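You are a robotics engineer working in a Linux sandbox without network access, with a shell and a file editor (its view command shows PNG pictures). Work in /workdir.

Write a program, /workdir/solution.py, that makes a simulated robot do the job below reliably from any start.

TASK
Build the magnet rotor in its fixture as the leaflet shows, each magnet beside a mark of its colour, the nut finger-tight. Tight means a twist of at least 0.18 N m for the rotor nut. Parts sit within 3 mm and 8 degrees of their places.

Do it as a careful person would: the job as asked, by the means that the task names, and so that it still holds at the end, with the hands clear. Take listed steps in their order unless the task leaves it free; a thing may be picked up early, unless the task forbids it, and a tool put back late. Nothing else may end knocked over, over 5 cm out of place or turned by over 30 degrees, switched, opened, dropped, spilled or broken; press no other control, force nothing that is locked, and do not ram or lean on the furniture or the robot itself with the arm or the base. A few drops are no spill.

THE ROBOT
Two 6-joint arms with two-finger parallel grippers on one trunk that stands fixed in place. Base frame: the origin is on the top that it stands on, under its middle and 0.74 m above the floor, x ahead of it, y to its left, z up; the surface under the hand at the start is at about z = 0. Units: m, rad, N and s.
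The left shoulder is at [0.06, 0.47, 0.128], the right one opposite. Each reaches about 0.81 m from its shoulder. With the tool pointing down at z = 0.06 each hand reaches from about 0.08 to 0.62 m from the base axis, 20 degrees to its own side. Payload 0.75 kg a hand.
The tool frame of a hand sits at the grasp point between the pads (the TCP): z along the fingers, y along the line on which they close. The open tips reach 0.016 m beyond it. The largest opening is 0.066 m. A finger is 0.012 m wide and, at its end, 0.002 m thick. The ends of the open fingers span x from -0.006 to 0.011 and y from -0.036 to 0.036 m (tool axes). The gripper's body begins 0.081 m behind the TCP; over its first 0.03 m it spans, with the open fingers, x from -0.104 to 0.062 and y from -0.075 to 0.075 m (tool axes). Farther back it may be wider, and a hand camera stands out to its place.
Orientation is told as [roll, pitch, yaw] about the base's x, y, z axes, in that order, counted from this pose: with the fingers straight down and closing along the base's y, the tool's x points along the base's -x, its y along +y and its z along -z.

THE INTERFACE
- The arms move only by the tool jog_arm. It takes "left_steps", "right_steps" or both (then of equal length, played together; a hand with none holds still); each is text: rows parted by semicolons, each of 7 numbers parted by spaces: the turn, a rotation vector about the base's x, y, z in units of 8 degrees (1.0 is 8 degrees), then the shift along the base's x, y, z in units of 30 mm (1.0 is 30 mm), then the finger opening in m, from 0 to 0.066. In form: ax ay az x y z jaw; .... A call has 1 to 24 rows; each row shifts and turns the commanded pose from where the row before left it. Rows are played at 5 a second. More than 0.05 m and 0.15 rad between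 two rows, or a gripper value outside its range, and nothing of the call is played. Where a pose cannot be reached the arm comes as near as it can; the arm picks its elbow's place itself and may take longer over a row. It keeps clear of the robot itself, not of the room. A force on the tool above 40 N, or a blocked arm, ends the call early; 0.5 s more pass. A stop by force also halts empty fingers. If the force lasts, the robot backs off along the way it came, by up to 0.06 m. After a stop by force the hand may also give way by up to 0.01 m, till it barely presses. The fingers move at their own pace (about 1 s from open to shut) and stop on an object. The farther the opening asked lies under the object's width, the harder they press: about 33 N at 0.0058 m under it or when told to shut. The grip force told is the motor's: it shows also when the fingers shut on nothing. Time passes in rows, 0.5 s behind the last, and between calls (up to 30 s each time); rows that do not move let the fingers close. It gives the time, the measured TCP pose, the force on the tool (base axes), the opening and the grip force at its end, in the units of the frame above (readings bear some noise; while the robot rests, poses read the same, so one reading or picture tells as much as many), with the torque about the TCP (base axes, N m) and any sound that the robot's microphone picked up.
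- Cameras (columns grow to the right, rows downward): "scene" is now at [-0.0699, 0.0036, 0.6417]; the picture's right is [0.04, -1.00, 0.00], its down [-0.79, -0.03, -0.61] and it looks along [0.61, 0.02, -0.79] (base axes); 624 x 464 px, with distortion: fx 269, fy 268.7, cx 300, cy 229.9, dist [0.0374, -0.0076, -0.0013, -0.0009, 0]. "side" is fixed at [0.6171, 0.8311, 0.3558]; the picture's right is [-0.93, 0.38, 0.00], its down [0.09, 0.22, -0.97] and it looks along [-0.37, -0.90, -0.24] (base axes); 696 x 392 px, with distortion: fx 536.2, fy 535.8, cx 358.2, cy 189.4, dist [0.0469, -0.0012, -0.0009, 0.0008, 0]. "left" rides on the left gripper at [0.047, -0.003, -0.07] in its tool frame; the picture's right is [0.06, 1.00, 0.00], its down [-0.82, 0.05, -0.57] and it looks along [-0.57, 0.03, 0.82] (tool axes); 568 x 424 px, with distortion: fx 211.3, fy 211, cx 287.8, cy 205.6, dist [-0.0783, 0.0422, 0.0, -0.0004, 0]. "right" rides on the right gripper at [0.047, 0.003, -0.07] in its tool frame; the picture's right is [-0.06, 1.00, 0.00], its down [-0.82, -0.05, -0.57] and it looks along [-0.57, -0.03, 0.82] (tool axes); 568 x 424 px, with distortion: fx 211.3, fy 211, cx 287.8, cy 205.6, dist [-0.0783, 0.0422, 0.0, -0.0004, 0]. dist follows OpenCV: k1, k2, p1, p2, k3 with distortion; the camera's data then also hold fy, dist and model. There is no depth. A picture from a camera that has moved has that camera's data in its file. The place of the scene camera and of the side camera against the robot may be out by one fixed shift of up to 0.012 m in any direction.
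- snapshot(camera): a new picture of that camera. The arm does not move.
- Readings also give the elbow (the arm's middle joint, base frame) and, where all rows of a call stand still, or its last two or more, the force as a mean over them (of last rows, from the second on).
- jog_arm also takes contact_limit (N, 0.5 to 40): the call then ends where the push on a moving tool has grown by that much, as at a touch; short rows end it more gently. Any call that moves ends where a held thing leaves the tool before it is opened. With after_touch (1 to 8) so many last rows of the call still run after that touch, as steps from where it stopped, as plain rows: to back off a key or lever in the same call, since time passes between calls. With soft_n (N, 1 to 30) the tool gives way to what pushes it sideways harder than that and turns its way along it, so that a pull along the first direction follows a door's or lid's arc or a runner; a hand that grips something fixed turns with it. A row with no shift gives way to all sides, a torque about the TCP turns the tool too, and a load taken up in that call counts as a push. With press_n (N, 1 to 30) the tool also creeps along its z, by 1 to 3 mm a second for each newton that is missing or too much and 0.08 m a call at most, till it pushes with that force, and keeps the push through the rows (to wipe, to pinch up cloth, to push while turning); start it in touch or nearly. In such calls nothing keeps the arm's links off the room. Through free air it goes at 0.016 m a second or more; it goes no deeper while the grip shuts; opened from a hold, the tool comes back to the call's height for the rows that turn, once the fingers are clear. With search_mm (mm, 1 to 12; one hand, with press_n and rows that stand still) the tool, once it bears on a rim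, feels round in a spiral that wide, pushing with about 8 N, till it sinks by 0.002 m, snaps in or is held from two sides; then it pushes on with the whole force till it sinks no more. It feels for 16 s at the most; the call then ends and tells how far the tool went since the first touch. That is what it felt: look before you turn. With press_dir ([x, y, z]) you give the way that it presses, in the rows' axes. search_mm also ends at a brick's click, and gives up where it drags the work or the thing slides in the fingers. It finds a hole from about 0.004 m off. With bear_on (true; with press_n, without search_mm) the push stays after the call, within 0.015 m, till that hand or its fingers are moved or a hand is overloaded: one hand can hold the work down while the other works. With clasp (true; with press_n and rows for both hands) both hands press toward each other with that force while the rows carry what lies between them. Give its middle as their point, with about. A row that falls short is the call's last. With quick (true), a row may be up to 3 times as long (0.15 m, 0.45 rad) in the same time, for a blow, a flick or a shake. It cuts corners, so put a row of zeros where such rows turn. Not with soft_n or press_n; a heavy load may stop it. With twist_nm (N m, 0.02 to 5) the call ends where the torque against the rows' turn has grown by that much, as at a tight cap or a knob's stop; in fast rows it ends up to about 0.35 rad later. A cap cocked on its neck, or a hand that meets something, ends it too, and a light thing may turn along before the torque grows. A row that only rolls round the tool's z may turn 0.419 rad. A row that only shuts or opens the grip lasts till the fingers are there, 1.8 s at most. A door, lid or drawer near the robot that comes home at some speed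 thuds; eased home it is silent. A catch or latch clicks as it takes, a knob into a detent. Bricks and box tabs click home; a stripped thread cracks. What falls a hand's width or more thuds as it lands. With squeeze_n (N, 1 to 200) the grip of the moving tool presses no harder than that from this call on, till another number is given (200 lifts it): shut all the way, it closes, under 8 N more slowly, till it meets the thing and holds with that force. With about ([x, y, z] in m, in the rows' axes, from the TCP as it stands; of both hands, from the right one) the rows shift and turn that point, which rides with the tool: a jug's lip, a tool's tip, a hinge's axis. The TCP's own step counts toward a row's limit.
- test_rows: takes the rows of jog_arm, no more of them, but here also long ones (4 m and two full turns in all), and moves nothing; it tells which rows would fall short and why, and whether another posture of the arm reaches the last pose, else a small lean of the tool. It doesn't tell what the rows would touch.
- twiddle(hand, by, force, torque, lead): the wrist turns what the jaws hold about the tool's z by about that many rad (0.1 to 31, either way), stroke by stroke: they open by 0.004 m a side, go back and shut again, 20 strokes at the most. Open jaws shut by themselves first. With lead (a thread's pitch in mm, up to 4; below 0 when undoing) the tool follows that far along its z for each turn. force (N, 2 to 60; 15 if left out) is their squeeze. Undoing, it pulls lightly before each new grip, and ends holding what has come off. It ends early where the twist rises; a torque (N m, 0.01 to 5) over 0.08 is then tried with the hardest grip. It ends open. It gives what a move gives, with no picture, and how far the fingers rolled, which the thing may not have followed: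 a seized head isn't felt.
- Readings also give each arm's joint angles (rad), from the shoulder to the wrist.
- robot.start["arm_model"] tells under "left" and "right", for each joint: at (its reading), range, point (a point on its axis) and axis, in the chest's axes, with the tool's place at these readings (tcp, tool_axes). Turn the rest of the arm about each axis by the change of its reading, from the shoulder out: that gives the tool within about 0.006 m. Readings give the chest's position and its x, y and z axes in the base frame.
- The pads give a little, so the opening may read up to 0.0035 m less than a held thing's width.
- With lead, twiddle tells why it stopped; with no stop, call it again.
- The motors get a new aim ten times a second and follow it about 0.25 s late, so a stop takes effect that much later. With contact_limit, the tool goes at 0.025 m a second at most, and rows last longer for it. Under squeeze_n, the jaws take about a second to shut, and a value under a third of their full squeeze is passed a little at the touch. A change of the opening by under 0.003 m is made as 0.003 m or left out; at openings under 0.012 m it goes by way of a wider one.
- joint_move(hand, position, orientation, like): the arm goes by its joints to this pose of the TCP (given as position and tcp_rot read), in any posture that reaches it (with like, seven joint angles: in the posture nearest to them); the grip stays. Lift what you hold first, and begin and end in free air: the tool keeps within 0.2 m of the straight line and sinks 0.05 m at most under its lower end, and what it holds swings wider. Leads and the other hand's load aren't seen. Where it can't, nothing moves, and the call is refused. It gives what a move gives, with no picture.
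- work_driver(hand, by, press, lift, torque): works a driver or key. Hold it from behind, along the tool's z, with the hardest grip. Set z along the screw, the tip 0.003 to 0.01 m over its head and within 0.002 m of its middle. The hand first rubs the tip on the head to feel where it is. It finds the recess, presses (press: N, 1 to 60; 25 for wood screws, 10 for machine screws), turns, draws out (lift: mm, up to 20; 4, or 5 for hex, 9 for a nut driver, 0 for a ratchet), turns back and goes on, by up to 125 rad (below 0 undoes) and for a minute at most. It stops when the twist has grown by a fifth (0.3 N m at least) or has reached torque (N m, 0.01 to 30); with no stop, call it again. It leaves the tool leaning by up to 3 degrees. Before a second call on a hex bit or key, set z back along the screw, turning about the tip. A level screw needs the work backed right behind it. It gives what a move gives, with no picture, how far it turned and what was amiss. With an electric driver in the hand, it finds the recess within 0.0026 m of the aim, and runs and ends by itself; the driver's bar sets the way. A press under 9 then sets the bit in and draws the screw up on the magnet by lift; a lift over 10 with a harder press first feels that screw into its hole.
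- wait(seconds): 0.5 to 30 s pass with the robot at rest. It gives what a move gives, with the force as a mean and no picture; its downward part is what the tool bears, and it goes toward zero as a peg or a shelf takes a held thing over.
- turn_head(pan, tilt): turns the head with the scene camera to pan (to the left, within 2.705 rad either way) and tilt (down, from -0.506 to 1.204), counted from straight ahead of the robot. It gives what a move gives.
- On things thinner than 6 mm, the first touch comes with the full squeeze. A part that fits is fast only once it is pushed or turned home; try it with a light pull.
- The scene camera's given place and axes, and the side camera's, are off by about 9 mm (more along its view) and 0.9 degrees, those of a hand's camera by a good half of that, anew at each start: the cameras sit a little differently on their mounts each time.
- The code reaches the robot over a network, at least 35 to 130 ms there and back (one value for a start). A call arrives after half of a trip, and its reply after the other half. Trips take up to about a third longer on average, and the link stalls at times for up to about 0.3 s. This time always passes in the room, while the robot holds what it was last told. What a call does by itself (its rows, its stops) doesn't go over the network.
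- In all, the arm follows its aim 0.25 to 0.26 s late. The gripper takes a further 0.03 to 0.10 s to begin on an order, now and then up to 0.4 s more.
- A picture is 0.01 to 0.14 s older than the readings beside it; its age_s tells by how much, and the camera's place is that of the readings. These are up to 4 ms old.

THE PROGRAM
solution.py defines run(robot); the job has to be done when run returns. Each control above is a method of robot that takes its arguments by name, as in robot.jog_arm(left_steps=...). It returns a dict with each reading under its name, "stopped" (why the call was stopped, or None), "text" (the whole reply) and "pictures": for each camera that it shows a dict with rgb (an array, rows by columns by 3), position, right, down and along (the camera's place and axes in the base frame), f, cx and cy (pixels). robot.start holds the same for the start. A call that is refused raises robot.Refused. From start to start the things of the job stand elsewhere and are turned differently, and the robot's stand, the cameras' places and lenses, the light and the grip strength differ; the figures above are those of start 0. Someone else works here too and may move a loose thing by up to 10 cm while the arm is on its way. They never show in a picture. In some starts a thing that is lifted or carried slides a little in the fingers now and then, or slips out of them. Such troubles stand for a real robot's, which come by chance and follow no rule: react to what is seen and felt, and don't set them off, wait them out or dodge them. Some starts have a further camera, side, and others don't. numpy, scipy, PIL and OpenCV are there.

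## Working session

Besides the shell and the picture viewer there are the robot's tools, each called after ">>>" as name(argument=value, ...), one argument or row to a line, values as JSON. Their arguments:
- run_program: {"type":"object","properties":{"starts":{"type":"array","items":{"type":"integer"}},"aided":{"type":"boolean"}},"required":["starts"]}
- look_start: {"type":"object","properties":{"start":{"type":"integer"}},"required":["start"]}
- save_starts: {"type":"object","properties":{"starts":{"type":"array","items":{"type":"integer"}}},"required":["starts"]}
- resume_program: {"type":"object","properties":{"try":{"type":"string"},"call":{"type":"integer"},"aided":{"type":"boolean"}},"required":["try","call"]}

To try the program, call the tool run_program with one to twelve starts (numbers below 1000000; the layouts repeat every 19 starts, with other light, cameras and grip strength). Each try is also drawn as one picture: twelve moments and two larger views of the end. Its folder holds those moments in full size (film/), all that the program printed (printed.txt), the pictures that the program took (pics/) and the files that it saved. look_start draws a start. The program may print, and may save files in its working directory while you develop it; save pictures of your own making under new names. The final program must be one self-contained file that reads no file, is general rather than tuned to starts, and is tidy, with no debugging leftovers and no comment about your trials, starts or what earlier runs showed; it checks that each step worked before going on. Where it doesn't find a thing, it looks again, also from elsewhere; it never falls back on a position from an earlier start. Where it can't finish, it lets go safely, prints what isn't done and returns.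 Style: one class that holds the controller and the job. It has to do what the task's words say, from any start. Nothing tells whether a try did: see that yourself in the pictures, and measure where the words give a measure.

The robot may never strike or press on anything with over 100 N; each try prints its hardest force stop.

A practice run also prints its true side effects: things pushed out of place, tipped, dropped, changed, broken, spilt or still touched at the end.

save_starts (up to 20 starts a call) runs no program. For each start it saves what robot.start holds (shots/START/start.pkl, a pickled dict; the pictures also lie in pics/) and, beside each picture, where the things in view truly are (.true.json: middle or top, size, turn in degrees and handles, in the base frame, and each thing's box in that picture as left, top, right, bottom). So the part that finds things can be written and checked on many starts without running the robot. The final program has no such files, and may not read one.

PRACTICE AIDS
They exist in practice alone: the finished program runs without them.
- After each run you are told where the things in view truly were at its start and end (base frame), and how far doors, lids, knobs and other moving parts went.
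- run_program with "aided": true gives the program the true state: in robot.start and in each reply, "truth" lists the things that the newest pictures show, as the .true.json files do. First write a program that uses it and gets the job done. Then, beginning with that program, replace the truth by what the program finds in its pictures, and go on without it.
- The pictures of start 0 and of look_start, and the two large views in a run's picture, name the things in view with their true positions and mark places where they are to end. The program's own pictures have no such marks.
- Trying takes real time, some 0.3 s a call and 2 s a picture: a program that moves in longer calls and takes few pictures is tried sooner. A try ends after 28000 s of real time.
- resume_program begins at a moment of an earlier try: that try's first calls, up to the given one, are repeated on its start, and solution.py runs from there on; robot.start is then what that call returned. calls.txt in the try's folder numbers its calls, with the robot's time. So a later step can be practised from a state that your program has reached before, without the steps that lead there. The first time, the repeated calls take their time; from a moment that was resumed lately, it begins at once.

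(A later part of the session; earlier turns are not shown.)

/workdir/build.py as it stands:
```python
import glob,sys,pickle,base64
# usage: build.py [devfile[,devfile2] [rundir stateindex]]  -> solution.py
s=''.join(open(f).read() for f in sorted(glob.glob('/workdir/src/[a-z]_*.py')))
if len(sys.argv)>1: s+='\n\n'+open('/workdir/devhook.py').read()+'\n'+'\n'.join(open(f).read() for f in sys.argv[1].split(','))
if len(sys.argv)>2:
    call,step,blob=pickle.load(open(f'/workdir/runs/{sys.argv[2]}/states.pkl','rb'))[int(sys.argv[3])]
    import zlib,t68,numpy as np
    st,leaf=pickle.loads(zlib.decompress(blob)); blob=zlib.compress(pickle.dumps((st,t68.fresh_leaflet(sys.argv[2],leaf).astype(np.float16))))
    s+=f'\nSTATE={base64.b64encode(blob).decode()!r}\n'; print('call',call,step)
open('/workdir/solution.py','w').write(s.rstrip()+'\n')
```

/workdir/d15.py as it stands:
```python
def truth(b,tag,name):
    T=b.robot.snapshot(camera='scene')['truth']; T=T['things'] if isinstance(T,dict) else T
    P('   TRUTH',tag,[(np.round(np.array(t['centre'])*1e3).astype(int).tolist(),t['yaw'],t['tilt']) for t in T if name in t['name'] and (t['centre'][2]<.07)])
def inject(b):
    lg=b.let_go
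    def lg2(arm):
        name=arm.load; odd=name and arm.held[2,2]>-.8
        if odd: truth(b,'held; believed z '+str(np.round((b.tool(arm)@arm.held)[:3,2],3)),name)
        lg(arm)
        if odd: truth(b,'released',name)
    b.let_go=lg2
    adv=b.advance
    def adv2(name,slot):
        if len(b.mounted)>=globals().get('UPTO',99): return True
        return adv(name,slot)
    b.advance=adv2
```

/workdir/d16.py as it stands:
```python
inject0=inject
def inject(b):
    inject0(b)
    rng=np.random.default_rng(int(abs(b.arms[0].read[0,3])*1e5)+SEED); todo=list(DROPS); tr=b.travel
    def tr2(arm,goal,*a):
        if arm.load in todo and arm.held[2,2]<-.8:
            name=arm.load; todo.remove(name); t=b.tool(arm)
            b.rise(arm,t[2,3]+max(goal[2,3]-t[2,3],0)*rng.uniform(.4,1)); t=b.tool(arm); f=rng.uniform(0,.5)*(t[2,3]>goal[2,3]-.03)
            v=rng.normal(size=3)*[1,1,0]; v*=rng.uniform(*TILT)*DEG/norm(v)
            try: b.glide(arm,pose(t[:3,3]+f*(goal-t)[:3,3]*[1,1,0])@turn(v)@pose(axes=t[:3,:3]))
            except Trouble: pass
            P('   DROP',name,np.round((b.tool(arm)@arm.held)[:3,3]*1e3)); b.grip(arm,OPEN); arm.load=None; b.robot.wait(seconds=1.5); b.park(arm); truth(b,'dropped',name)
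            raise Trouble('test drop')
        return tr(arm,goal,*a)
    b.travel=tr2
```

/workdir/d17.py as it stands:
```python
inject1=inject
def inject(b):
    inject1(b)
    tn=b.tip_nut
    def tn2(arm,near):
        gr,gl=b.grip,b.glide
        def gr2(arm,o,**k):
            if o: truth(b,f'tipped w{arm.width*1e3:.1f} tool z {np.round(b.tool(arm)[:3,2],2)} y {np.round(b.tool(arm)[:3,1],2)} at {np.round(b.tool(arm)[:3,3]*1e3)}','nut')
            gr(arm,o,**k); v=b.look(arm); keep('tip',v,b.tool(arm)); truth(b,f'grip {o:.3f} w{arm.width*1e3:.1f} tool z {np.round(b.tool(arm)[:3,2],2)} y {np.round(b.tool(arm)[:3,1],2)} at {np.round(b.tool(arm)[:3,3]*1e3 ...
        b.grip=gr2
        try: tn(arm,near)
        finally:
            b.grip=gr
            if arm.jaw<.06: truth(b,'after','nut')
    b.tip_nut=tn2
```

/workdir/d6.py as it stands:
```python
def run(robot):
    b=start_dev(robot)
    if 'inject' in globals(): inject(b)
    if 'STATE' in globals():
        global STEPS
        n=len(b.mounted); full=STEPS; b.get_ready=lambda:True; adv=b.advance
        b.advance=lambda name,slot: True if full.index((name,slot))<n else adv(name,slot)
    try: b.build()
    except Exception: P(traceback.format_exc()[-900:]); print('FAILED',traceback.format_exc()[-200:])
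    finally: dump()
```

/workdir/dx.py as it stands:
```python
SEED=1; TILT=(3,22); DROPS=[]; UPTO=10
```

```bash
cd /workdir && cut -c1-220 runs/065_start122/log.txt | head -20; python build.py d6.py,d15.py,d16.py,d17.py,dx.py 060_start130 27
```

```text
===== nut None [0]
2880 survey fixture[368  48] tray[ 334 -158] stand[358 220] nut[356 -20]
2880 plan_pick nut right direct=False lean 32
2892 travel miss [-2.  -2.7  6. ]
2892 sight #0 r nut_edges q0.46 NONE [352.8  -1.2 -22.2] [ -1.5   0.6 -17.2]
2917 sink None (-0.1,0.9,28.2|-1) (0.0,0.2,26.5|-1) (0.5,0.2,25.0|1) (0.1,-0.7,22.1|0) (0.6,-0.6,20.4|3) (0.7,-0.6,18.6|3) (0.5,-0.9,17.1|3) (1.4,-0.4,14.6|5) (-0.3,1.1,11.0|4) (-0.3,0.0,7.6|4) (-0.3,0.1,2.3|4) (-0.4,-0.
   TRUTH grip 0.000 w10.1 tool z [ 0.02  0.31 -0.95] y [1.   0.   0.02] at [350. -31.  21.] [([346, -28, 12], -91.0, 89)]
   TRUTH tipped w10.1 tool z [-0.63  0.31 -0.71] y [ 0.75  0.01 -0.66] at [358. -29.  27.] [([342, -26, 15], -146.0, 131)]
   TRUTH grip 0.018 w18.0 tool z [-0.63  0.31 -0.71] y [ 0.75  0.01 -0.66] at [357. -29.  27.] [([343, -25, 12], -145.0, 135)]
   TRUTH after []
!!!!! the nut stood on a flat ['fp2', 'advance', 'fetch', 'pick_loose', 'tn2', 'tip_nut']
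===== nut None [1]
2942 survey fixture[368  48] tray[ 334 -158] stand[358 220] nut[348 -26]
2942 plan_pick nut right direct=False lean 32
2953 sight #3 r nut_edges q0.74 [ 3.7 -4.2  3.7] [-0.1  0.5  0. ]
2953 plan_pick nut right direct=False lean 32
2958 sight #4 r nut_edges q0.84 [ 1.3  1.5 -3.9] [-0.3 -1.   0. ]
2961 sight #5 r nut_edges q0.79 [-0.3  0.1 -0.9] [-0.2  0.7 -0. ]
2963 sink None (-0.8,0.0,17.9|5) (-0.1,-1.2,13.1|4) (0.7,-2.2,8.3|4) F4 e1.73
2967 sink None (0.7,-2.2,8.3|4) (-0.4,-1.6,5.2|4) (-0.8,-1.0,2.9|5) (-0.7,-0.7,1.3|3) (-1.2,-0.9,-1.0|4) F6 e1.73
call 1136 ('nut', None)
```

>>> resume_program(
  try="060_start130",
  call=1136,
  aided=true,
)

```text
start 130: the program ran to its end; ended at 2086 s after 256 calls; force stops 0; side effects: none; picture: runs/066_start130/film.png
truly, at the start (base frame, m): collared shaft middle [0.17, 0.04, 0.06], turned 102.0 degrees; rotor core middle [0.364, 0.017, 0.02], turned -31.0 degrees; red magnet middle [0.199, -0.266, 0.026], turned -90.0 degrees; blue magnet middle [0.251, -0.266, 0.026], turned -90.0 degrees; red magnet middle [0.199, -0.31, 0.026], turned -90.0 degrees; blue magnet middle [0.251, -0.31, 0.026], turned -90.0 degrees; red magnet middle [0.199, -0.354, 0.026], turned -90.0 degrees; blue magnet middle [0.251, -0.354, 0.026], turned -90.0 degrees; balance ring middle [0.318, 0.17, 0.005], turned -35.0 degrees; rotor nut middle [0.265, -0.227, 0.006], turned -27.0 degrees
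truly, at the end (base frame, m): collared shaft middle [0.26, -0.1, 0.07], turned -94.0 degrees; rotor core middle [0.26, -0.101, 0.078], turned -94.0 degrees; red magnet middle [0.272, -0.083, 0.078], turned 56.0 degrees; blue magnet middle [0.281, -0.102, 0.078], turned 176.0 degrees; red magnet middle [0.24, -0.099, 0.078], turned -4.0 degrees; blue magnet middle [0.251, -0.081, 0.078], turned -64.0 degrees; red magnet middle [0.27, -0.119, 0.078], turned -64.0 degrees; blue magnet middle [0.249, -0.118, 0.078], turned 56.0 degrees; balance ring middle [0.26, -0.1, 0.103], turned -59.0 degrees; rotor nut middle [0.26, -0.1, 0.113], turned -111.0 degrees
Trouble: the nut is no longer where it was
Trouble: the nut stood on a flat
Trouble: the right arm was stopped: stopped in row 7 (right hand): the held thing left the tool; the commanded pose is now the measured one
The rotor is built and its nut is tight.
```

```bash
cd /workdir; cut -c1-200 runs/066_start130/log.txt | grep -v " roll " | head -48; rm -rf src_ctx12a; cp -r src src_ctx12a; echo "SEED=1; TILT=(3,22); DROPS=[]; UPTO=1" > dx.py; grep -nE '^=====|^-----|DROP|TRUTH d|!!!!!' runs/060_start131/log.txt | head -8 | cut -c1-200; python build.py d6.py,d15.py,d16.py,d17.py,dx.py 060_start131 1
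```

```text
===== nut None [0]
1649 survey fixture[ 270 -100] tray[ 238 -307] stand[254  70] nut[ 254 -210]
1649 plan_pick nut right direct=True lean 0
1658 sight #0 r nut_edges q0.53 [-0.1 -4.8  0.4] [0.7 0.2 0. ]
1658 plan_pick nut right direct=True lean 0
1663 sight #1 r nut_edges q0.47 NONE [ 259.2 -215.2    2.7] [  1.  -2. -45.]
!!!!! the nut is no longer where it was ['fp2', 'advance', 'fetch', 'pick_loose']
===== nut None [1]
1676 survey fixture[ 270 -100] tray[ 238 -307] stand[254  70] nut[ 254 -208]
1676 plan_pick nut right direct=True lean 0
1686 sight #2 r nut_edges q0.39 NONE [ 255.2 -221.4  -10.1] [ -4.    0.2 -45.3]
1698 sink None (1.6,0.3,30.6|5) (0.7,-0.7,26.8|3) (0.1,-0.1,21.8|5) (-0.3,-0.6,17.9|4) (-0.2,-0.0,13.8|4) (-0.8,-0.6,9.8|4) (-0.5,-0.3,6.5|4) (-0.2,0.2,2.4|4) (-0.4,0.4,-0.2|4) F4 e2.18
   TRUTH grip 0.000 w27.5 tool z [ 0.    0.01 -1.  ] y [ 1. -0.  0.] at [ 258. -222.   22.] [([249, -213, 12], -9.0, 90)]
   TRUTH tipped w27.5 tool z [-0.43  0.54 -0.73] y [0.77 0.63 0.01] at [ 265. -226.   23.] [([249, -211, 21], 34.0, 132)]
   TRUTH grip 0.036 w35.6 tool z [-0.43  0.54 -0.73] y [0.77 0.64 0.01] at [ 265. -225.   24.] [([252, -223, 6], 25.0, 180)]
   TRUTH after [([252, -223, 6], 25.0, 180)]
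!!!!! the nut stood on a flat ['fp2', 'advance', 'fetch', 'pick_loose', 'tn2', 'tip_nut']
===== nut None [2]
1722 survey fixture[ 270 -100] tray[ 238 -307] stand[254  70] nut[ 258 -216]
1722 plan_pick nut right direct=True lean 0
1731 sight #5 r nut_edges q0.68 [ 7.8 -5.8  0.2] [-0.7 -0.2 -0. ]
1731 plan_pick nut right direct=True lean 0
1737 sight #6 r nut_edges q0.88 [-1.9  0.5 -2. ] [-0.8 -0.6  0. ]
1739 sight #7 r nut_edges q0.90 [-0.2 -0.2 -0.5] [-0.3  0.1 -0. ]
1742 sink None (0.4,-0.2,15.2|2) (1.1,1.0,12.3|2) (0.8,0.5,8.7|4) (0.5,0.6,7.4|5) F5 e2.17
1746 sink None (0.5,0.6,7.4|5) (0.3,0.6,5.6|5) (0.1,0.6,3.5|4) (-0.1,0.2,2.1|4) (-0.2,0.3,-0.0|5) F5 e2.18
   TEXT 1750.2 stopped in row 7 (right hand): the held thing left the tool; the commanded pose is now the measured one
!!!!! the right arm was stopped: stopped in row 7 (right hand): the held thing left the tool; the commanded pose is now the measured one ['fp2', 'advance', 'fetch', 'pick_loose', 'lift', 'glide', 'pla
===== nut None [3]
1767 survey fixture[ 270 -100] tray[ 238 -307] stand[254  70] nut[ 254 -218]
1767 plan_pick nut right direct=True lean 0
1776 sight #8 r nut_edges q0.61 [ 7.2 -5.6  0.8] [-0.5 -0.8 -0. ]
1776 plan_pick nut right direct=True lean 0
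1785 sight #9 r nut_edges q0.88 [-1.9  1.2 -2.6] [-1.1  0.6 -0. ]
1787 sight #10 r nut_edges q0.89 [-0.3  0.1 -0.5] [-0.5 -0.4  0. ]
1789 sink None (0.2,0.2,13.9|1) (2.4,2.2,11.6|3) (2.1,3.0,8.2|4) F5 e2.17
1794 sink None (2.1,3.0,8.2|4) (1.0,1.4,6.3|3) (0.9,-0.2,5.0|4) (0.7,0.9,3.1|4) (0.2,0.5,1.4|4) (-0.2,-0.1,-0.4|4) F5 e2.19
1797 held #11 nut q0.99 w23.2 [ 0.1 -0.1 -0.1] [ 0.4  0.2 -0. ]
1807 held #12 nut q0.96 w23.2 [-0.2  0.2  0.2] [0.5 0.3 0. ]
1807 sight #13 r rotor_edges9() q0.88 [-0. -0.  0.] [-0.  0. -0.]
1810 held #14 nut q0.87 w23.2 [-0.  0.  0.] [ 0.  0. -0.]
1810 sight #15 r rotor_edges9() q0.92 [0.1 0.1 0.5] [ 0.1 -0.   0.1]
1813 sink nut (0.4,2.2,30.3|4) (-0.3,1.3,28.2|2) (-0.6,0.6,25.8|4) (-0.8,0.6,24.7|4) F5 e1.50
1818 sink nut (-0.8,0.6,24.7|4) (-0.7,0.6,22.7|2) (-0.6,0.9,21.6|4) (-0.4,-0.2,19.5|3) (0.4,-0.4,17.7|1) (0.5,-0.5,16.9|4) F4 e1.52
1821 sink nut (0.5,-0.5,16.9|4) (0.6,-0.3,13.5|4) (-0.2,0.3,10.0|10) (0.0,0.8,10.1|14) F14 e1.53
1827 sight #16 r rotor_edges91 q0.81 [-0.2  0.   0.4] [ 0.  -0.  -0.1]
1827 sight_fitted nut h 9.5
1857 sight #17 r rotor_edges91 q0.79 [-0.1 -0.  -1.1] [ 0.1 -0.3 -0. ]
3:===== shaft None [0]
27:   DROP shaft [237. 248.  50.]
28:   TRUTH dropped [([243, 82, 23], -46.0, 107)]
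29:!!!!! test drop ['fp2', 'advance', 'mount', 'tr2']
30:===== shaft None [1]
41:!!!!! there is no free spot for the shaft ['fp2', 'advance', 'fetch', 'pick_loose', 'rs2', 'rescue', 'g', 'put_down', 'plan_spot']
42:===== shaft None [2]
43:!!!!! there is no free spot for the shaft ['fp2', 'advance', 'free_hands', 'g', 'put_down', 'plan_spot']
call 60 ('shaft', None)
```

>>> resume_program(
  try="060_start131",
  call=60,
  aided=true,
)

```text
start 131: the program ran to its end; ended at 324 s after 156 calls; force stops 0; side effects: none; picture: runs/067_start131/film.png
truly, at the start (base frame, m): collared shaft middle [0.232, 0.233, 0.06], turned 118.0 degrees; rotor core middle [0.134, 0.32, 0.02], turned -144.0 degrees; red magnet middle [0.099, -0.216, 0.026], turned -90.0 degrees; blue magnet middle [0.151, -0.216, 0.026], turned -90.0 degrees; red magnet middle [0.099, -0.26, 0.026], turned -90.0 degrees; blue magnet middle [0.151, -0.26, 0.026], turned -90.0 degrees; red magnet middle [0.099, -0.304, 0.026], turned -90.0 degrees; blue magnet middle [0.151, -0.304, 0.026], turned -90.0 degrees; balance ring middle [0.071, 0.125, 0.005], turned 120.0 degrees; rotor nut middle [0.211, -0.309, 0.006], turned 39.0 degrees; leaflet middle [0.403, -0.105, 0.133], turned -79.0 degrees
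truly, at the end (base frame, m): collared shaft middle [0.16, -0.05, 0.07], turned -90.0 degrees; rotor core middle [0.134, 0.32, 0.02], turned -144.0 degrees; red magnet middle [0.099, -0.216, 0.026], turned -90.0 degrees; blue magnet middle [0.151, -0.216, 0.026], turned -90.0 degrees; red magnet middle [0.099, -0.26, 0.026], turned -90.0 degrees; blue magnet middle [0.151, -0.26, 0.026], turned -90.0 degrees; red magnet middle [0.099, -0.304, 0.026], turned -90.0 degrees; blue magnet middle [0.151, -0.304, 0.026], turned -90.0 degrees; balance ring middle [0.071, 0.125, 0.005], turned 120.0 degrees; rotor nut middle [0.211, -0.309, 0.006], turned 39.0 degrees; leaflet middle [0.403, -0.105, 0.133], turned -79.0 degrees
Not done: fitting the core, red magnet, red magnet, red magnet, blue magnet, blue magnet, blue magnet, ring, nut.
```

```bash
cd /workdir && cat src/b_vision.py
```

```text
# ---------------------------------------------------------------- pictures and edge fitting

GAMMA = 2.2
BENCH_HUE = np.array([-0.18, 0.0, -0.17])


def balanced(rgb):
    """A picture freed of its colour cast, by the green of the bench top. Glare stays white."""
    rgb = np.asarray(rgb, np.float32)
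    logs = np.log(rgb[::4, ::4].reshape(-1, 3) + 10)
    hues = logs - logs[:, 1:2]
    bench = (logs.argmax(1) == 1) & (hues.sum(1) < -0.2) & (logs[:, 1] > 4.3)
    cast = np.median(hues[bench], 0) - BENCH_HUE if bench.mean() > 0.03 else np.zeros(3)
    return np.clip(rgb * np.exp(-1.06 * np.clip(cast, -0.2, 0.2)), 255 - 2 * (255 - rgb), 255).astype(np.float32)


def to_view(picture):
    axes = Rotation.from_matrix(np.c_[picture["right"], picture["down"], picture["along"]]).as_matrix()
    image = balanced(picture["rgb"])
    return SimpleNamespace(image=image, light=image ** GAMMA, pose=pose(picture["position"], axes),
                           focus=np.array([picture["f"], picture.get("fy", picture["f"])]),
                           middle=np.array([picture["cx"], picture["cy"]]),
                           lens=np.array(picture.get("dist", np.zeros(5)), float), hidden=None)


def project(view, points):
    local = apply(inverse(view.pose), points)
    x, y = (np.clip(local[..., i] / np.maximum(local[..., 2], 1e-3), -2.2, 2.2) for i in (0, 1))
    r = x * x + y * y
    k1, k2, p1, p2, k3 = view.lens
    scale = 1 + r * (k1 + r * (k2 + r * k3))
    bent = [x * scale + 2 * p1 * x * y + p2 * (r + 2 * x * x), y * scale + p1 * (r + 2 * y * y) + 2 * p2 * x * y]
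    return np.stack(bent, -1) * view.focus + view.middle


def sample(image, pixels):
    grid = pixels.astype(np.float32).reshape(-1, pixels.shape[-2], 2)
    values = cv2.remap(image, grid[..., 0], grid[..., 1], cv2.INTER_LINEAR, borderMode=cv2.BORDER_REPLICATE)
    return values.reshape(pixels.shape[:-1] + image.shape[2:])


def in_sight(view, pixels):
    size = np.array(view.image.shape[1::-1])
    inside = ((pixels > 2) & (pixels < size - 3)).all(-1)
    if view.hidden is not None:
        column, row = np.moveaxis(np.clip(pixels, 0, size - 1).astype(int), -1, 0)
        inside &= view.hidden[row, column] == 0
    return inside


def hide(view, *solids):
    """The same view with the convex hulls of some point sets marked as covered."""
    hidden = np.zeros(view.image.shape[:2], np.uint8) if view.hidden is None else view.hidden.copy()
    for points in solids:
        hull = cv2.convexHull(np.round(project(view, points)).astype(np.int32))
        cv2.fillConvexPoly(hidden, hull, 1)
        cv2.polylines(hidden, [hull], True, 1, 4)
    return SimpleNamespace(**{**vars(view), "hidden": hidden})


def outline_pixels(view, frame, edges):
    """Where edge points fall in the picture, with the outward normal and the tangent there."""
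    pixels = project(view, apply(frame, edges[:, :3]))
    along = project(view, apply(frame, edges[:, :3] + 1e-4 * edges[:, 3:6])) - pixels
    along /= norm(along)[:, None] + 1e-12
    return pixels, np.c_[-along[:, 1], along[:, 0]], along


def trace(view, frame, edges, reach):
    """The picture's edge next to each model point, within reach pixels, of the colour step it asks for."""
    pixels, out, along = outline_pixels(view, frame, edges)
    steps = np.arange(-reach - 2, reach + 2.1, 0.5)
    strip = (pixels[:, None, None] + steps[:, None, None] * out[:, None, None]
             + np.array([-1.5, -0.5, 0.5, 1.5])[:, None] * along[:, None, None])
    profile = sample(view.light, strip).mean(2)
    level = (profile.mean((1, 2), keepdims=True) + 20 ** GAMMA) ** (1 - 1 / GAMMA)
    change = (profile[:, 5:-1] - profile[:, 1:-5]) / (GAMMA * level)
    slope = np.where(edges[:, 6:].any(1)[:, None], (change * edges[:, None, 6:]).sum(-1), 0.4 * norm(change))
    steps, middle = steps[4:-4], slope[:, 1:-1]
    peaks = (middle >= slope[:, 2:]) & (middle > slope[:, :-2]) & (middle > 3)
    merit = peaks * np.sqrt(np.abs(middle)) * np.exp(-0.5 * (steps / reach) ** 2)
    best, rows = merit.argmax(1), np.arange(len(edges))
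    before, at, after = (slope[rows, best + i] for i in range(3))
    offset = steps[best] + 0.25 * (before - after) / np.minimum(before - 2 * at + after, -1e-6) * (merit.max(1) > 0)
    visible = in_sight(view, pixels)
    return pixels + offset[:, None] * out, out, visible & (merit.max(1) > 0), visible


def fit(view, model, guess, doubt, reaches=(4, 3, 2, 1.5)):
    """Pose of a model from its edges. doubt: how far the guess may be out along and about its own axes.

    Returns the pose and the share of the visible edge points that agree with it."""
    six, doubt = np.zeros(6), np.asarray(doubt, float)
    for reach in reaches:
        edges = model(apply(inverse(guess @ twist(six)), view.pose[:3, 3]))
        found, out, good, visible = trace(view, guess @ twist(six), edges, reach)
        if good.sum() < 8:
            return guess, 0.0

        def misses(values):
            return ((project(view, apply(guess @ twist(values), edges[good, :3])) - found[good]) * out[good]).sum(1)

        slopes = np.array([(misses(six + 1e-5 * unit) - misses(six)) / 1e-5 for unit in np.eye(6)]).T
        for _ in range(5):
            miss = misses(six)
            weight = 1 / (1 + (miss / (reach / 4)) ** 2) / max(0.8, reach / 2) ** 2
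            six -= np.linalg.solve(slopes.T @ (slopes * weight[:, None]) + np.diag(doubt ** -2),
                                   slopes.T @ (weight * miss) + six / doubt ** 2)
    agree = np.sum(np.abs(misses(six)) < 0.8)
    return guess @ twist(six), agree / max(visible.sum(), 0.3 * len(edges))


def support(view, frame, model):
    """How much of a model's colour steps the picture shows at this very pose."""
    edges = model(apply(inverse(frame), view.pose[:3, 3]))
    if not len(edges):
        return 0.0
    pixels, out, _ = outline_pixels(view, frame, edges)
    left, right = sample(view.image, np.stack([pixels - 1.2 * out, pixels + 1.2 * out]))
    return np.clip(((right - left) * edges[:, 6:]).sum(1), -8, 12) @ in_sight(view, pixels)


def best_turn(sightings, model, period=2 * np.pi):
    """The turn about a thing's own axis that its pictures support best, and the lead over any other."""
    angles = np.arange(0, period, 2 * DEG)
    scores = np.array([sum(support(view, frame @ turn(angle * Z), model) for view, frame in sightings)
                       for angle in angles])
    scores = (2 * scores + np.roll(scores, 1) + np.roll(scores, -1)) / 4
    best = angles[scores.argmax()]
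    return best, scores.max() - scores[np.abs(wrap(angles - best, period)) > 20 * DEG].max()


def slide(view, model, guess, span):
    """Shifts a guess across the line of sight, by up to span pixels, to where its edges fit best."""
    edges = model(apply(inverse(guess), view.pose[:3, 3]))
    pixels, out, _ = outline_pixels(view, guess, edges)
    smooth = cv2.GaussianBlur(view.image, (0, 0), 1.3)
    slopes = np.stack([cv2.Sobel(smooth, -1, *order) / 8 for order in ((1, 0), (0, 1))], -1)
    if view.hidden is not None:
        slopes[view.hidden > 0] = 0
    slopes = np.pad(slopes, ((2 * span, 2 * span), (2 * span, 2 * span), (0, 0), (0, 0)))
    votes = np.zeros((2 * span + 1, 2 * span + 1))
    for (column, row), normal, colour in zip(np.round(pixels).astype(int) + span, out, edges[:, 6:]):
        patch = slopes[max(row, 0):row + 2 * span + 1, max(column, 0):column + 2 * span + 1]
        if min(row, column) >= 0 and patch.shape[:2] == votes.shape:
            across = patch @ normal
            step = across @ colour if colour.any() else 0.3 * norm(across)
            votes += np.clip(step, -2, 5) - np.minimum(0.15 * norm(patch @ [normal[1], -normal[0]]), 2.5)
    row, column = np.unravel_index(votes.argmax(), votes.shape)
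    centre = apply(guess, edges[:, :3].mean(0))
    sight = centre - view.pose[:3, 3]
    across = np.linalg.svd(sight[None])[2][1:]
    per_metre = (project(view, centre + 1e-4 * across) - project(view, centre)) / 1e-4
    return pose(np.linalg.solve(per_metre.T, [column - span, row - span]) @ across) @ guess


def locate(view, model, guess, span):
    """The pose of a model that shows within span pixels of a guess, and the quality of that fit.

    The guess may be out by a shift across the view or along the table, by a turn of the camera, or by a tilt."""
    def starts():
        eye, slid = view.pose[:3, 3], slide(view, model, guess, span)
        ray = slid[:3, 3] - eye
        yield from (slid, guess, pose(eye) @ swing(guess[:3, 3] - eye, ray) @ pose(-eye) @ guess)
        yield slide(view, model, pose(ray * (guess[2, 3] - slid[2, 3]) / ray[2]) @ slid, 15)
        if best[1] < 0.7:
            yield from (slide(view, model, guess @ turn(3 * DEG * axis), span) for axis in (X, Y, -X, -Y))

    best = guess, 0.0
    for start in starts():
        rough, _ = fit(view, model, start, [0.015] * 3 + [0.05] * 3, (8, 5, 3))
        seen, quality = fit(view, model, rough, [0.01] * 3 + [0.03] * 3)
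        if quality > best[1] + 0.03:
            best = seen, quality
        if best[1] > 0.85:
            break
    return best


# Edge models are rows of point, tangent and the colour step from the tangent's left to its right.
ANY = (0.0, 0.0, 0.0)
TO_TABLE = (-1.0, 1.0, 0.0)
TO_BRIGHT = (0.2, 0.2, 0.2)
TO_DARK = (-0.2, -0.2, -0.2)
FROM_BRASS = (-0.9, 0.5, 0.3)
FROM_YELLOW = (-0.25, -0.25, 0.5)
FROM_COLOUR = {"red": (-0.5, 0.25, 0.25), "blue": (0.4, 0.1, -0.5)}


def line(start, end, count, step, trim=0.12):
    start, end = np.array(start, float), np.array(end, float)
    share = np.linspace(trim, 1 - trim, count)[:, None]
    return np.c_[start + share * (end - start), np.tile(np.r_[(end - start) / norm(end - start), step], (count, 1))]


def arc(radius, height, count, step, first=0.0, last=2 * np.pi):
    angle = first + (last - first) * (np.arange(count) + 0.5) / count
    cos, sin = np.cos(angle), np.sin(angle)
    return np.c_[radius * cos, radius * sin, np.full(count, height), -sin, cos, 0 * cos, np.tile(step, (count, 1))]


def oblong(x0, x1, half, height, counts, step, trim=0.15):
    corners = [(x0, -half, height), (x1, -half, height), (x1, half, height), (x0, half, height)]
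    return np.vstack([line(corners[i], corners[(i + 1) % 4], counts[i % 2], step, trim) for i in range(4)])


def flanks(eye, radius, low, high, count, step):
    """The two lines along which an upright cylinder is seen to end."""
    spread = np.arccos(min(radius / max(norm(eye[:2]), 1e-6), 1.0))
    right, left = (radius * bearing(heading(eye) + side * spread) for side in (1, -1))
    return np.vstack([line(right + low * Z, right + high * Z, count, step),
                      line(left + high * Z, left + low * Z, count, step)])


def moved(frame, edges):
    return np.c_[apply(frame, edges[:, :3]), edges[:, 3:6] @ frame[:3, :3].T, edges[:, 6:]]
```

```bash
cd /workdir && sed -n '1,338p;385,470p' src/c_models.py
```

```text
# ---------------------------------------------------------------- the things of the job
# Each has its origin in the middle of its foot. Keys and keyways point along -x.

PLATE_TOP, BOSS_TOP, COLLAR_TOP, SHAFT_TOP = 0.010, 0.038, 0.047, 0.120
CORE_HEIGHT, RING_HEIGHT, NUT_HEIGHT = 0.040, 0.009, 0.011
MAGNET = np.array([0.018, 0.005, 0.040])
LEAFLET_LEAN = 29 * DEG
SLOT_RADIUS, TRAY_TOP, POCKET, STAND_TOP, TIPS = 0.021, 0.006, 0.016, 0.045, 0.0157


def plate_edges(eye, half_x, half_y, rim):
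    sides = []
    for k, (out, along) in enumerate([(half_x, half_y), (half_y, half_x)] * 2):
        height = 0.001 if eye @ bearing(k * np.pi / 2) > out else rim
        side = line((out, -along, height), (out, along, height), 18, TO_TABLE, 0.08)
        sides.append(moved(turn(k * np.pi / 2 * Z), side))
    return np.vstack(sides)


def base_edges(eye):
    return np.vstack([plate_edges(eye, 0.05, 0.06, 0.0086),
                      oblong(-0.0429, -0.033, 0.0279, PLATE_TOP, (3, 16), FROM_YELLOW)])


def fixture_edges(eye):
    top = BOSS_TOP - 0.0003
    flat = line((0.022, -0.0125, top), (0.022, 0.0125, top), 8, TO_DARK)
    return np.vstack([base_edges(eye), arc(0.00713, top, 16, TO_BRIGHT, -2.4, 2.4),
                      oblong(-0.0217, -0.0118, 0.0017, top, (4, 1), FROM_YELLOW, 0.25)]
                     + [moved(turn(k * np.pi / 3 * Z), flat) for k in range(6)])


def rim_edges(eye, radius, height, step=FROM_BRASS):
    """The upper rim of a brass disc, but for the stretch where its side shows."""
    skip = np.arccos(min(radius / max(norm(eye[:2]), 1e-6), 1.0))
    return arc(radius, height, 44, step, heading(eye) + skip, heading(eye) + 2 * np.pi - skip)


def pilot_edges(eye):
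    near = heading(eye)
    return np.vstack([arc(0.00454, SHAFT_TOP, 14, ANY), arc(0.00605, 0.1185, 8, ANY, near - 1.2, near + 1.2),
                      flanks(eye, 0.00605, 0.110, 0.118, 4, ANY)])


def shaft_edges(eye):
    near, rim = heading(eye), rim_edges(eye, 0.028, COLLAR_TOP)
    return np.vstack([rim[rim[:, :3] @ bearing(near) > -0.026], pilot_edges(eye),
                      arc(0.0278, COLLAR_TOP, 8, ANY, near - 0.7, near + 0.7),
                      flanks(eye, 0.00705, 0.096, 0.107, 5, ANY)])


def held_shaft_edges(eye):
    """From close by the ends of the thread show as well, between a body and a pilot that mirror what is near."""
    near = heading(eye)
    return np.vstack([shaft_edges(eye), arc(0.007, 0.1102, 10, (1.0, -0.9, 0.0), near - 0.5, near + 0.5),
                      arc(0.007, 0.0918, 6, (0.3, 0.3, -0.8), near - 0.45, near + 0.45)])


def key_turn(sightings):
    """The turn of the shaft at which pictures show the dark end of its key, and whether they do show it.

    If not, the turn is that of the side which they face least."""
    angles = np.arange(0, 360, 2) * DEG
    heights = np.array([[79.5, 81, 82.5], [71.5, 73, 74.5], [86.5, 87.5, 88.5]]) * MM
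    points = -0.008 * np.c_[np.cos(angles), np.sin(angles), 0 * angles] + heights[..., None, None] * Z
    darkness, facing, nearness = np.zeros((3, len(angles)))
    for view, shaft in sightings:
        aside = wrap(angles - heading(-apply(inverse(shaft), view.pose[:3, 3])))
        end, below, above = np.log(sample(view.image, project(view, apply(shaft, points)))[..., 0] + 10).mean(1)
        weight = np.maximum(1 - np.abs(aside) / (55 * DEG), 0)
        darkness += weight * (0.4 * below + 0.6 * above - end)
        facing += weight
        nearness += np.cos(aside)
    darkness = darkness / (facing + 0.15)
    darkness = sum(np.roll(darkness, step) * (9 - abs(step)) for step in range(-8, 9)) / 81
    best = darkness.argmax()
    shown = darkness[best] > 0.13 and facing[best] > 0.35
    return angles[best if shown else nearness.argmin()], shown


def slot_colour(slot):
    return "red" if slot % 2 else "blue"


def core_rims(eye):
    return np.vstack([arc(0.029, CORE_HEIGHT, 48, ANY), arc(0.0083, CORE_HEIGHT, 16, TO_BRIGHT),
                      arc(0.0186, CORE_HEIGHT, 24, TO_DARK), arc(0.0243, CORE_HEIGHT, 24, TO_BRIGHT)])


def core_edges(eye, filled=()):
    parts = [arc(0.029, CORE_HEIGHT, 48, ANY), arc(0.00815, CORE_HEIGHT, 16, TO_BRIGHT, -2.4, 2.4)]
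    for slot in range(6):
        mark = oblong(0.0126, 0.0169, 0.0046, CORE_HEIGHT, (2, 3), FROM_COLOUR[slot_colour(slot)], 0.25)
        mouth = oblong(0.0182, 0.0238, 0.0093, CORE_HEIGHT, (3, 7), TO_BRIGHT)
        parts.append(moved(turn(slot * np.pi / 3 * Z), mark if slot in filled else np.vstack([mark, mouth])))
    return np.vstack(parts)


def keyway_edges(eye):
    return np.vstack([line((-0.0082, y, CORE_HEIGHT), (-0.0109, y, CORE_HEIGHT), 4, TO_BRIGHT if y > 0 else TO_DARK)
                      for y in (0.0027, -0.0027)]
                     + [line((-0.0109, 0.0027, CORE_HEIGHT), (-0.0109, -0.0027, CORE_HEIGHT), 6, TO_BRIGHT),
                        arc(0.00815, CORE_HEIGHT, 6, TO_DARK, np.pi - 0.25, np.pi + 0.25)])


def ring_edges(eye, step=FROM_BRASS):
    near = heading(eye)
    return np.vstack([rim_edges(eye, 0.028, RING_HEIGHT, step), arc(0.0084, RING_HEIGHT, 16, ANY),
                      arc(0.0278, RING_HEIGHT, 8, ANY, near - 0.7, near + 0.7)])


def nut_edges(eye):
    far = heading(-eye)
    return np.vstack([arc(0.01144, NUT_HEIGHT, 36, ANY), arc(0.00844, NUT_HEIGHT, 12, ANY, far - 1.9, far + 1.9),
                      arc(0.00703, 0.0095, 24, ANY), arc(0.00703, 0.0016, 8, ANY, far - 0.8, far + 0.8)])


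def hexagon_turn(view, nut):
    """The least turn that puts the nut's corners, which show grey beside its top, on its x axis."""
    rings = np.array([arc(radius, 0.0104, 72, ANY)[:, :3] for radius in (0.0124, 0.0128)])
    pixels = project(view, apply(nut, rings))
    red, green, blue = np.moveaxis(np.log(sample(view.image, pixels) + 10), -1, 0)
    grey, seen = red + blue - 2 * green + 0.15 * green, in_sight(view, pixels)
    return np.angle(np.sum(seen * (grey - np.median(grey)) * np.exp(6j * np.arctan2(rings[..., 1], rings[..., 0])))) / 6


def magnet_edges(eye, colour, covered=0.0):
    """The outline of a magnet with rounded edges, above the height to which a pocket covers it."""
    rounding, middle = 0.0007, MAGNET * Z / 2
    inner, sides = MAGNET / 2 - rounding, [np.zeros((0, 9))]
    for along, size in zip(np.eye(3), MAGNET):
        for signs in ((1, 1), (1, -1), (-1, 1), (-1, -1)):
            quadrant = signs[0] * np.roll(along, 1) + signs[1] * np.roll(along, 2)
            for way in (along, -along):
                normal = np.cross(way, eye - middle - quadrant * inner)
                if (normal * quadrant >= 0).all():
                    spot = middle + quadrant * inner + rounding * normal / norm(normal)
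                    sides.append(line(spot - way * inner, spot + way * inner, 5 + int(size / 0.004),
                                      FROM_COLOUR[colour], 0.08))
    edges = np.vstack(sides)
    return edges[edges[:, 2] >= covered]


def drum_edges(eye, radius, low, high, step=TO_TABLE):
    """The outline of a cylinder, seen from any side."""
    near, spread = heading(eye), np.arccos(min(radius / max(norm(eye[:2]), 1e-6), 1.0))
    edges = [flanks(eye, radius, low, high, int((high - low) / 0.003), step)] * bool(spread)
    for height, outward in ((low, -1), (high, 1)):
        side = np.sign(eye[2] - height)
        first, last = (spread, 2 * np.pi - spread) if side == outward else (-spread, spread)
        edges.append(arc(radius, height, int(radius * (last - first) / 0.003), side * np.array(step), near + first, near + last))
    return np.vstack(edges)


def fallen_shaft_edges(eye):
    stem = np.vstack([drum_edges(eye, 0.007, 0, 0.028, ANY), drum_edges(eye, 0.006, 0.110, SHAFT_TOP, ANY),
                      flanks(eye, 0.008, 0.03, 0.092, 18, ANY), flanks(eye, 0.007, 0.093, 0.109, 5, ANY)])
    share = (0.044 - stem[:, 2:3]) / (eye[2] - stem[:, 2:3])
    covered = (np.abs(share[:, 0] - 0.5) < 0.5) & (norm(stem[:, :2] + share * (eye[:2] - stem[:, :2])) < 0.03)
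    return np.vstack([drum_edges(eye, 0.028, 0.041, COLLAR_TOP, (-0.6, 0.1, 0.6)), stem[~covered]])


def tint(rgb, colour):
    """How strongly pixels have a magnet's colour: above 0.3 on magnets, below 0.2 on all else but the marks."""
    red, green, blue = np.moveaxis(np.log(rgb + 10), -1, 0)
    glaring = rgb[..., 2] > 245
    return red - np.maximum(green, blue) if colour == "red" else blue - np.maximum(green * ~glaring, red)


def slid_magnet(view, magnet, colour):
    """Where a magnet has slid and swivelled to between the fingers, and how well the picture bears that out.

    The hand's camera sees it edge on: its foot, then a bright side, then a dull top."""
    eye = apply(inverse(magnet), view.pose[:3, 3])
    near = np.sign(eye[0])

    def angle(x, z):
        return np.arctan2(near * (eye[0] - x), eye[2] - z)

    def shows(step):
        return np.tanh(3 * maximum_filter1d(step, 11))

    x, z = (np.interp(np.arange(0, 3, 0.005), range(4), way) * MM
            for way in (near * np.array([32, 9, 9, -28]), [0, 0, 40, 40]))
    steps = np.arange(angle(x[0], z[0]), angle(x[-1], z[-1]), 0.001)
    x, z = (np.interp(steps, angle(x, z), way) for way in (x, z))
    path = np.array([np.c_[x, np.full(len(x), y), z] for y in (-MM, 0, MM)])
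    rgb = sample(view.image, project(view, apply(magnet, path))).mean(0)
    strength, light = tint(rgb, colour), np.log(rgb.max(1) + 10)
    no_side, no_top = np.cumsum(strength < np.array([[0.15], [-0.02]]), 1) / 20
    gain, dimming = np.roll(strength, -6) - np.roll(strength, 6), np.roll(light, 6) - np.roll(light, -6)

    shift, drop, tilt = np.meshgrid(np.arange(-5, 5.1, 0.5) * MM, np.arange(-9, 9.1, 0.5) * MM, np.arange(-30, 31) * DEG)
    corners = [(shift + across * np.cos(tilt) + up * np.sin(tilt), 0.035 - drop + up * np.cos(tilt) - across * np.sin(tilt))
               for across, up in MM * np.array([(8.7 * near, -34.7), (8.7 * near, 4.7), (-8.7 * near, 4.7)])]
    foot, crease, end = (np.clip((angle(*corner) - steps[0]) * 1000, 9, len(steps) - 9).astype(int) for corner in corners)
    foot = np.minimum(foot, crease)
    scores = (shows(gain)[foot - 7] + shows(dimming)[crease + 6] + shows(-gain)[end - 4]
              - np.abs(no_side[crease - 4] - no_side[foot + 4]) - np.abs(no_top[end - 8] - no_top[crease]))
    change = norm(np.stack([shift / 0.002, drop / 0.005, tilt / 0.3], -1))
    best = np.unravel_index((scores - 0.25 * change).argmax(), scores.shape)
    return magnet @ pose([shift[best], 0, 0.035 - drop[best]]) @ turn(tilt[best] * Y) @ pose(-0.035 * Z), scores[best] / 3


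def magnet_height(view, seat, colour):
    """How far a magnet stands out of its slot, or None where the slot shows no such magnet."""
    heights = np.arange(0, 0.05, 0.002)
    ends = MM * np.array([[(end + x, y, 40) for x in (-1, 0, 1) for y in (-1, 0, 1)] for end in (-6, 6)])
    rgb = sample(view.image, project(view, apply(seat, ends + heights[:, None, None, None] * Z)))
    shown = tint(np.median(rgb, 2), colour).min(1) > 0.22
    return heights[shown.argmin()] - 0.008 if shown[0] else None


def shows_magnet(view, magnet, colour):
    pixels = project(view, apply(magnet, MM * np.array([[(x, 0, z) for x in (-5, 0, 5) for z in (26, 31, 36)]])))
    return np.median(tint(sample(view.image, pixels), colour)) > 0.22


def coloured_area(view, magnet, colour):
    """By how many pixels those of a magnet's colour outnumber the others within its outline."""
    hull = cv2.convexHull(np.round(16 * project(view, apply(magnet, PARTS[colour].solids[0]))).astype(np.int32))
    inside = cv2.fillConvexPoly(np.zeros(view.image.shape[:2], np.uint8), hull, 1, shift=4)
    return np.sign(tint(view.image[inside > 0], colour) - 0.15).sum()


def shows_marks(view, core):
    """Whether the face that is taken for the core's top bears the coloured marks."""
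    rgb = sample(view.image, project(view, apply(core, arc(0.0147, CORE_HEIGHT, 60, ANY)[None, :, :3])))
    return np.mean(np.maximum(tint(rgb, "red"), tint(rgb, "blue")) > 0.15) > 0.15


def slid_part(view, tool, held, name):
    """Where a round part has slid and swivelled to between the fingers, and the quality of that fit."""
    item, flat = PARTS[name], name in ("ring", "nut")
    edges = {"ring": partial(ring_edges, step=ANY), "shaft": held_shaft_edges}.get(name, item.edges)
    pinch = pose(apply(held, (item.tips + 0.005) * Z) * [1, 0, 1]) @ turn(np.arctan2(held[0, 2], held[2, 2]) * Y)
    inside = pose(-(item.tips + 0.005) * Z) @ turn(heading((inverse(pinch) @ held)[:3, 0]) * Z)
    doubt = [0.004, 0.0001, 0.004, 0.002 if flat else 0.005, 0.05, 0.05 if name == "core" else 0.002]

    def model(eye):
        return moved(inside, edges(apply(inverse(inside), eye)))

    def rated(guess, reaches):
        seen, quality = fit(view, model, guess, doubt, reaches)
        askew, beside = (inverse(tool) @ seen)[1, 2:]
        return seen @ inside, quality * (abs(beside) < 0.0025 and abs(askew) < 3 * DEG)

    best = rated(tool @ pinch, (5, 3, 2, 1.5))
    lead = best[1] + 0.05
    drops = [0.0] if flat else np.arange(0, 0.033, 0.004)
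    slips = product(drops, np.radians([0, 3, -3, 7, -7, 11, -11, 15, -15, 20, -20, 26, -26]))
    for drop, tilt in sorted(slips, key=lambda slip: slip[0] + 0.1 * abs(slip[1])) * int(best[1] < 0.78):
        guess = tool @ pose((0.01 + drop) * Z) @ turn(tilt * Y) @ pose(-0.01 * Z) @ pinch
        seen, quality = rated(slide(view, model, guess, 25), (8, 5, 3, 2, 1.5))
        merit = quality - 0.2 * norm(seen[:3, 2] - (tool @ held)[:3, 2])
        if merit > lead:
            best, lead = (seen, quality), merit
        if lead > 0.85:
            break
    return best


def fit_on_shaft(view, rotor, name):
    """The pose of a round part at whatever height it sits on the rotor's axis, or None where it does not show."""
    item, keyed = PARTS[name], name in ("shaft", "core")
    if name != "shaft":
        view = hide(view, apply(rotor, drum(0.006, 0.126, 0.13)))
    doubt = [0.0005, 0.0005, 0.002] + ([0.025, 0.025, 0.04] if keyed else [0.01] * 3)
    seen, quality = max((fit(view, item.edges, rotor @ pose(height * Z), doubt, (6,) * keyed + (3, 2, 1.5))
                         for height in item.seat + np.arange(0, item.mouth + 0.002, 0.002)), key=lambda result: result[1])

    def face(*radii):
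        points = np.array([arc(radius, item.height, 36, ANY)[:, :3] for radius in radii])
        return sample(view.image, project(view, apply(seen, points)))

    if name == "nut":
        red, _, blue = np.log(face(0.01)[0].T + 10)
        steel = np.percentile(red - blue, 75) < 0.19
        return seen @ turn(hexagon_turn(view, seen) * Z) if quality > 0.36 and steel else None
    if name == "ring" and np.mean(tint(face(0.014, 0.018, 0.022), "blue") > 0.22) > 0.03:
        return None
    return seen if quality > (0.6 if name == "core" else 0.45) else None


def tray_edges(eye):
    return plate_edges(eye, 0.0475, 0.066, 0.005)


def rotor_edges(eye, built, spared=()):
    """The fixture and the round outlines of the parts that are built in, as far as these or others do not hide them."""
    edges = fixture_edges(eye)
    if "shaft" in built:
        edges = np.vstack([edges, moved(pose(PLATE_TOP * Z), pilot_edges(eye))])
    if "ring" in built:
        edges = np.vstack([edges, rim_edges(eye, 0.028, PARTS["ring"].seat + RING_HEIGHT)])
    elif "core" in built:
        edges = np.vstack([edges, arc(0.029, PARTS["core"].seat + CORE_HEIGHT, 48, ANY)])
    for name in {*built, *spared} - set(COLOURS):
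        for solid in PARTS[name].solids:
            for height in PARTS[name].seat + np.linspace(solid[0, 2], solid[-1, 2], 5):
                share = (height - edges[:, 2:3]) / (eye[2] - edges[:, 2:3])
                crossing = norm(edges[:, :2] + share * (eye[:2] - edges[:, :2]))
                edges = edges[(share[:, 0] < 0.03) | (crossing > norm(solid[0, :2]) + 0.001) | (edges[:, 2] > 0.104)]
    return edges


def finger_edges(opening):
    """Outline of the finger ends, in the tool's frame, as the hand's camera sees it."""
    sides = []
    for side in (1, -1):
        corners = MM * np.array([[12.8, 10.4, -5], [8.75, 1.5, 15.6], [8.75, -0.2, 15.6],
                                 [-1.3, -0.2, 15.7], [-14.4, 3.5, -20]])
        corners = (corners + opening / 2 * Y) * [1, side, 1]
        for first, count in ((0, 14), (2, 8), (3, 14)):
            sides.append(line(*corners[first:first + 2][::side], count, TO_BRIGHT))
    return np.vstack(sides)


def finger_solids(opening):
    """Corner points of the two fingers, in the tool's frame."""
    layers = [(-1.3, 8.8, 0, 2, 15.7), (-8, 12.5, 1.7, 10.4, -5), (-22, 18, 5, 22, -50)]
    corners = MM * np.array([(x, y, z) for *xs, inner, outer, z in layers for x in xs for y in (inner, outer)])
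    return [(corners + opening / 2 * Y) * [1, side, 1] for side in (1, -1)]


def drum(radius, low, high):
    return np.vstack([arc(radius, height, 16, ANY)[:, :3] for height in (low, high)])


def slab(x0, x1, half, height):
    xs, ys = np.linspace(x0, x1, 2 + int((x1 - x0) / 0.015)), np.linspace(-half, half, 2 + int(half / 0.0075))
    return np.array([(x, y, height) for x in xs for y in ys])


def block_points(x, y, half_x, half_y, rounding, top):
    return np.vstack([drum(rounding, 0.0, top) + (x + i * half_x, y + j * half_y, 0) for i, j in product((-1, 1), (-1, 1))])



def fall(edges, rests, pinch, lean, others=(), rolls=(0,)):
    """A part that can fall over: its outline, the ways it comes to rest, and the grips on it then.

    A grip is a place on its axis, the hand's yaw and lean, and a roll about the axis. The first leans toward the
    foot, so that the opposite lean stands the part up. The others only serve to move it."""
    grips = [(pinch, 0, lean), (pinch, 0, 0), (pinch, 180, 0), *others]
    return SimpleNamespace(edges=edges, rests=rests, lean=lean * DEG,
                           grips=[(along, *np.radians([*angles, roll])) for (along, *angles), roll in product(grips, rolls)])


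FALLS = {
    "shaft": fall(fallen_shaft_edges, [toppled(107, 0, 0.028, 0.044)], 0.078, 45, [(0.022, 180, 30)], (0, 25, -25)),
    "core": fall(partial(drum_edges, radius=0.029, low=0.0, high=CORE_HEIGHT), [toppled(90, 0, 0.029, 0.02)], 0.021, 50),
    **{colour: fall(PARTS[colour].edges, [np.eye(4), toppled(90, 90, 0.0025, 0.02), toppled(90, 0, 0.009, 0.02)],
                    0.033, 45, [(0.02, 90, 0)]) for colour in COLOURS},
}


def find_fallen(view, name, place):
    """The pose of a part that lies near a place, or None where it stands or does not show."""
    angles = np.radians(range(0, 360, 10) if name == "shaft" else range(0, 180, 15))
    fits = [locate(view, FALLS[name].edges, pose(place) @ turn(angle * Z) @ rest, 45)
            for rest, angle in product(FALLS[name].rests, angles)]
    if name in COLOURS:
        fits = [(seen, coloured_area(view, seen, name)) for seen, quality in fits if quality > 0.6]
    seen, quality = max(fits, key=lambda result: result[1], default=(None, 0.0))
    return seen if quality > (0.48 if name == "shaft" else 0.6) and seen[2, 2] < 0.7 else None


def refind_fallen(view, name, guess):
    """A lying part's pose and its quality. A magnet shows its slope and its distance poorly, and is taken to lie
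    level, on the table or on a plate."""
    seen, quality = locate(view, FALLS[name].edges, guess, 25)
    if name in COLOURS:
        middle, up = pose(apply(seen, MAGNET * Z / 2)), max(*seen[:3, :2].T, *-seen[:3, :2].T, key=Z.dot)
        level = middle @ swing(up, Z) @ inverse(middle) @ seen
        seen = fit(view, FALLS[name].edges, level, [0.005] * 3 + [0.006] * 3, (3, 2, 1.5))[0]
        ray, floor = (middle - view.pose)[:3, 3], lowest(name, seen)
        seen = pose(ray * (np.clip(floor, -0.004, PLATE_TOP) - floor) / ray[2]) @ seen
    return seen, quality


def lowest(name, where):
    return apply(where, np.vstack(PARTS[name].solids))[:, 2].min()


def end_for_end(name, where):
    return where @ pose(PARTS[name].height * Z) @ turn(np.pi * X)


def fallen_grip(name, where, along, yaw, lean, roll):
    """The pose in the hand of a lying part that is pinched somewhere along its axis, the fingers just off the table."""
    tool = tool_pose(apply(where, along * Z), heading(-where[:3, 2]) + yaw, lean) @ pose([-0.004, 0, -0.01])
    lift = max(lowest(name, where) + 0.0005 - apply(tool, hand_points(0.0))[:, 2].min(), 0.0)
    return inverse(pose(lift * Z) @ tool) @ where @ turn(roll * Z)


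def can_stand(held):
    """Whether the hand comes from the top of the part that it holds, so that it can set that down upright."""
    return held[2, 2] < -0.3


def resting(name, held):
    """How a held part is set down: upright if it can be, else lying, with the hand leaning as that needs."""
    if can_stand(held):
        return np.eye(4)
    ways = {lean: tool_pose((0, 0, 0), 0.0, lean) @ held for lean in np.radians(range(-60, 61))}
    lying = ways[min(ways, key=lambda lean: abs(ways[lean][2, 2] - FALLS[name].rests[-1][2, 2]) + 0.1 * abs(lean))]
    return pose(-np.r_[apply(lying, PARTS[name].height / 2 * Z)[:2], lowest(name, lying)]) @ lying


def grip_width(name, held):
    return MAGNET[np.abs(held[1, :3]).argmax()] if name in COLOURS else PARTS[name].width


def tray_pockets(colour):
    return [np.array([0.026 if colour == "blue" else -0.026, y, TRAY_TOP]) for y in (0.044, 0.0, -0.044)]


def in_slot(slot):
    """A magnet's pose in the core."""
    return np.eye(4) if slot is None else turn(slot * np.pi / 3 * Z) @ pose(SLOT_RADIUS * X) @ turn(np.pi / 2 * Z)


def approach_opening(width):
```

```bash
cd /workdir && python build.py && python lint.py && awk 'length>130' solution.py | wc -l && python build.py d6.py && df -h /workdir | tail -1
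```

```text
unused local smooth in slide
unused local corners in oblong
unused local flat in fixture_edges
unused local end in magnet_height
unused local corners in finger_solids
unused local ys in slab
unused local pivot in nudge
unused local sight in calibrate_camera
unused local aside in travel
unused local middle in plan_spot
unused local radius in plan_spot
unused local users in plan_spot
unused local middle in tip_nut
unused local axis in tip_nut
unused local height in tip_nut
unused local yaw in tip_nut
unused local angle in tip_nut
unused globals ['magnet_edges', 'run']
unknown attrs set() unused {'__init__', 'build'}
0
/dev/vda        252G   28G   54G  35% /
```

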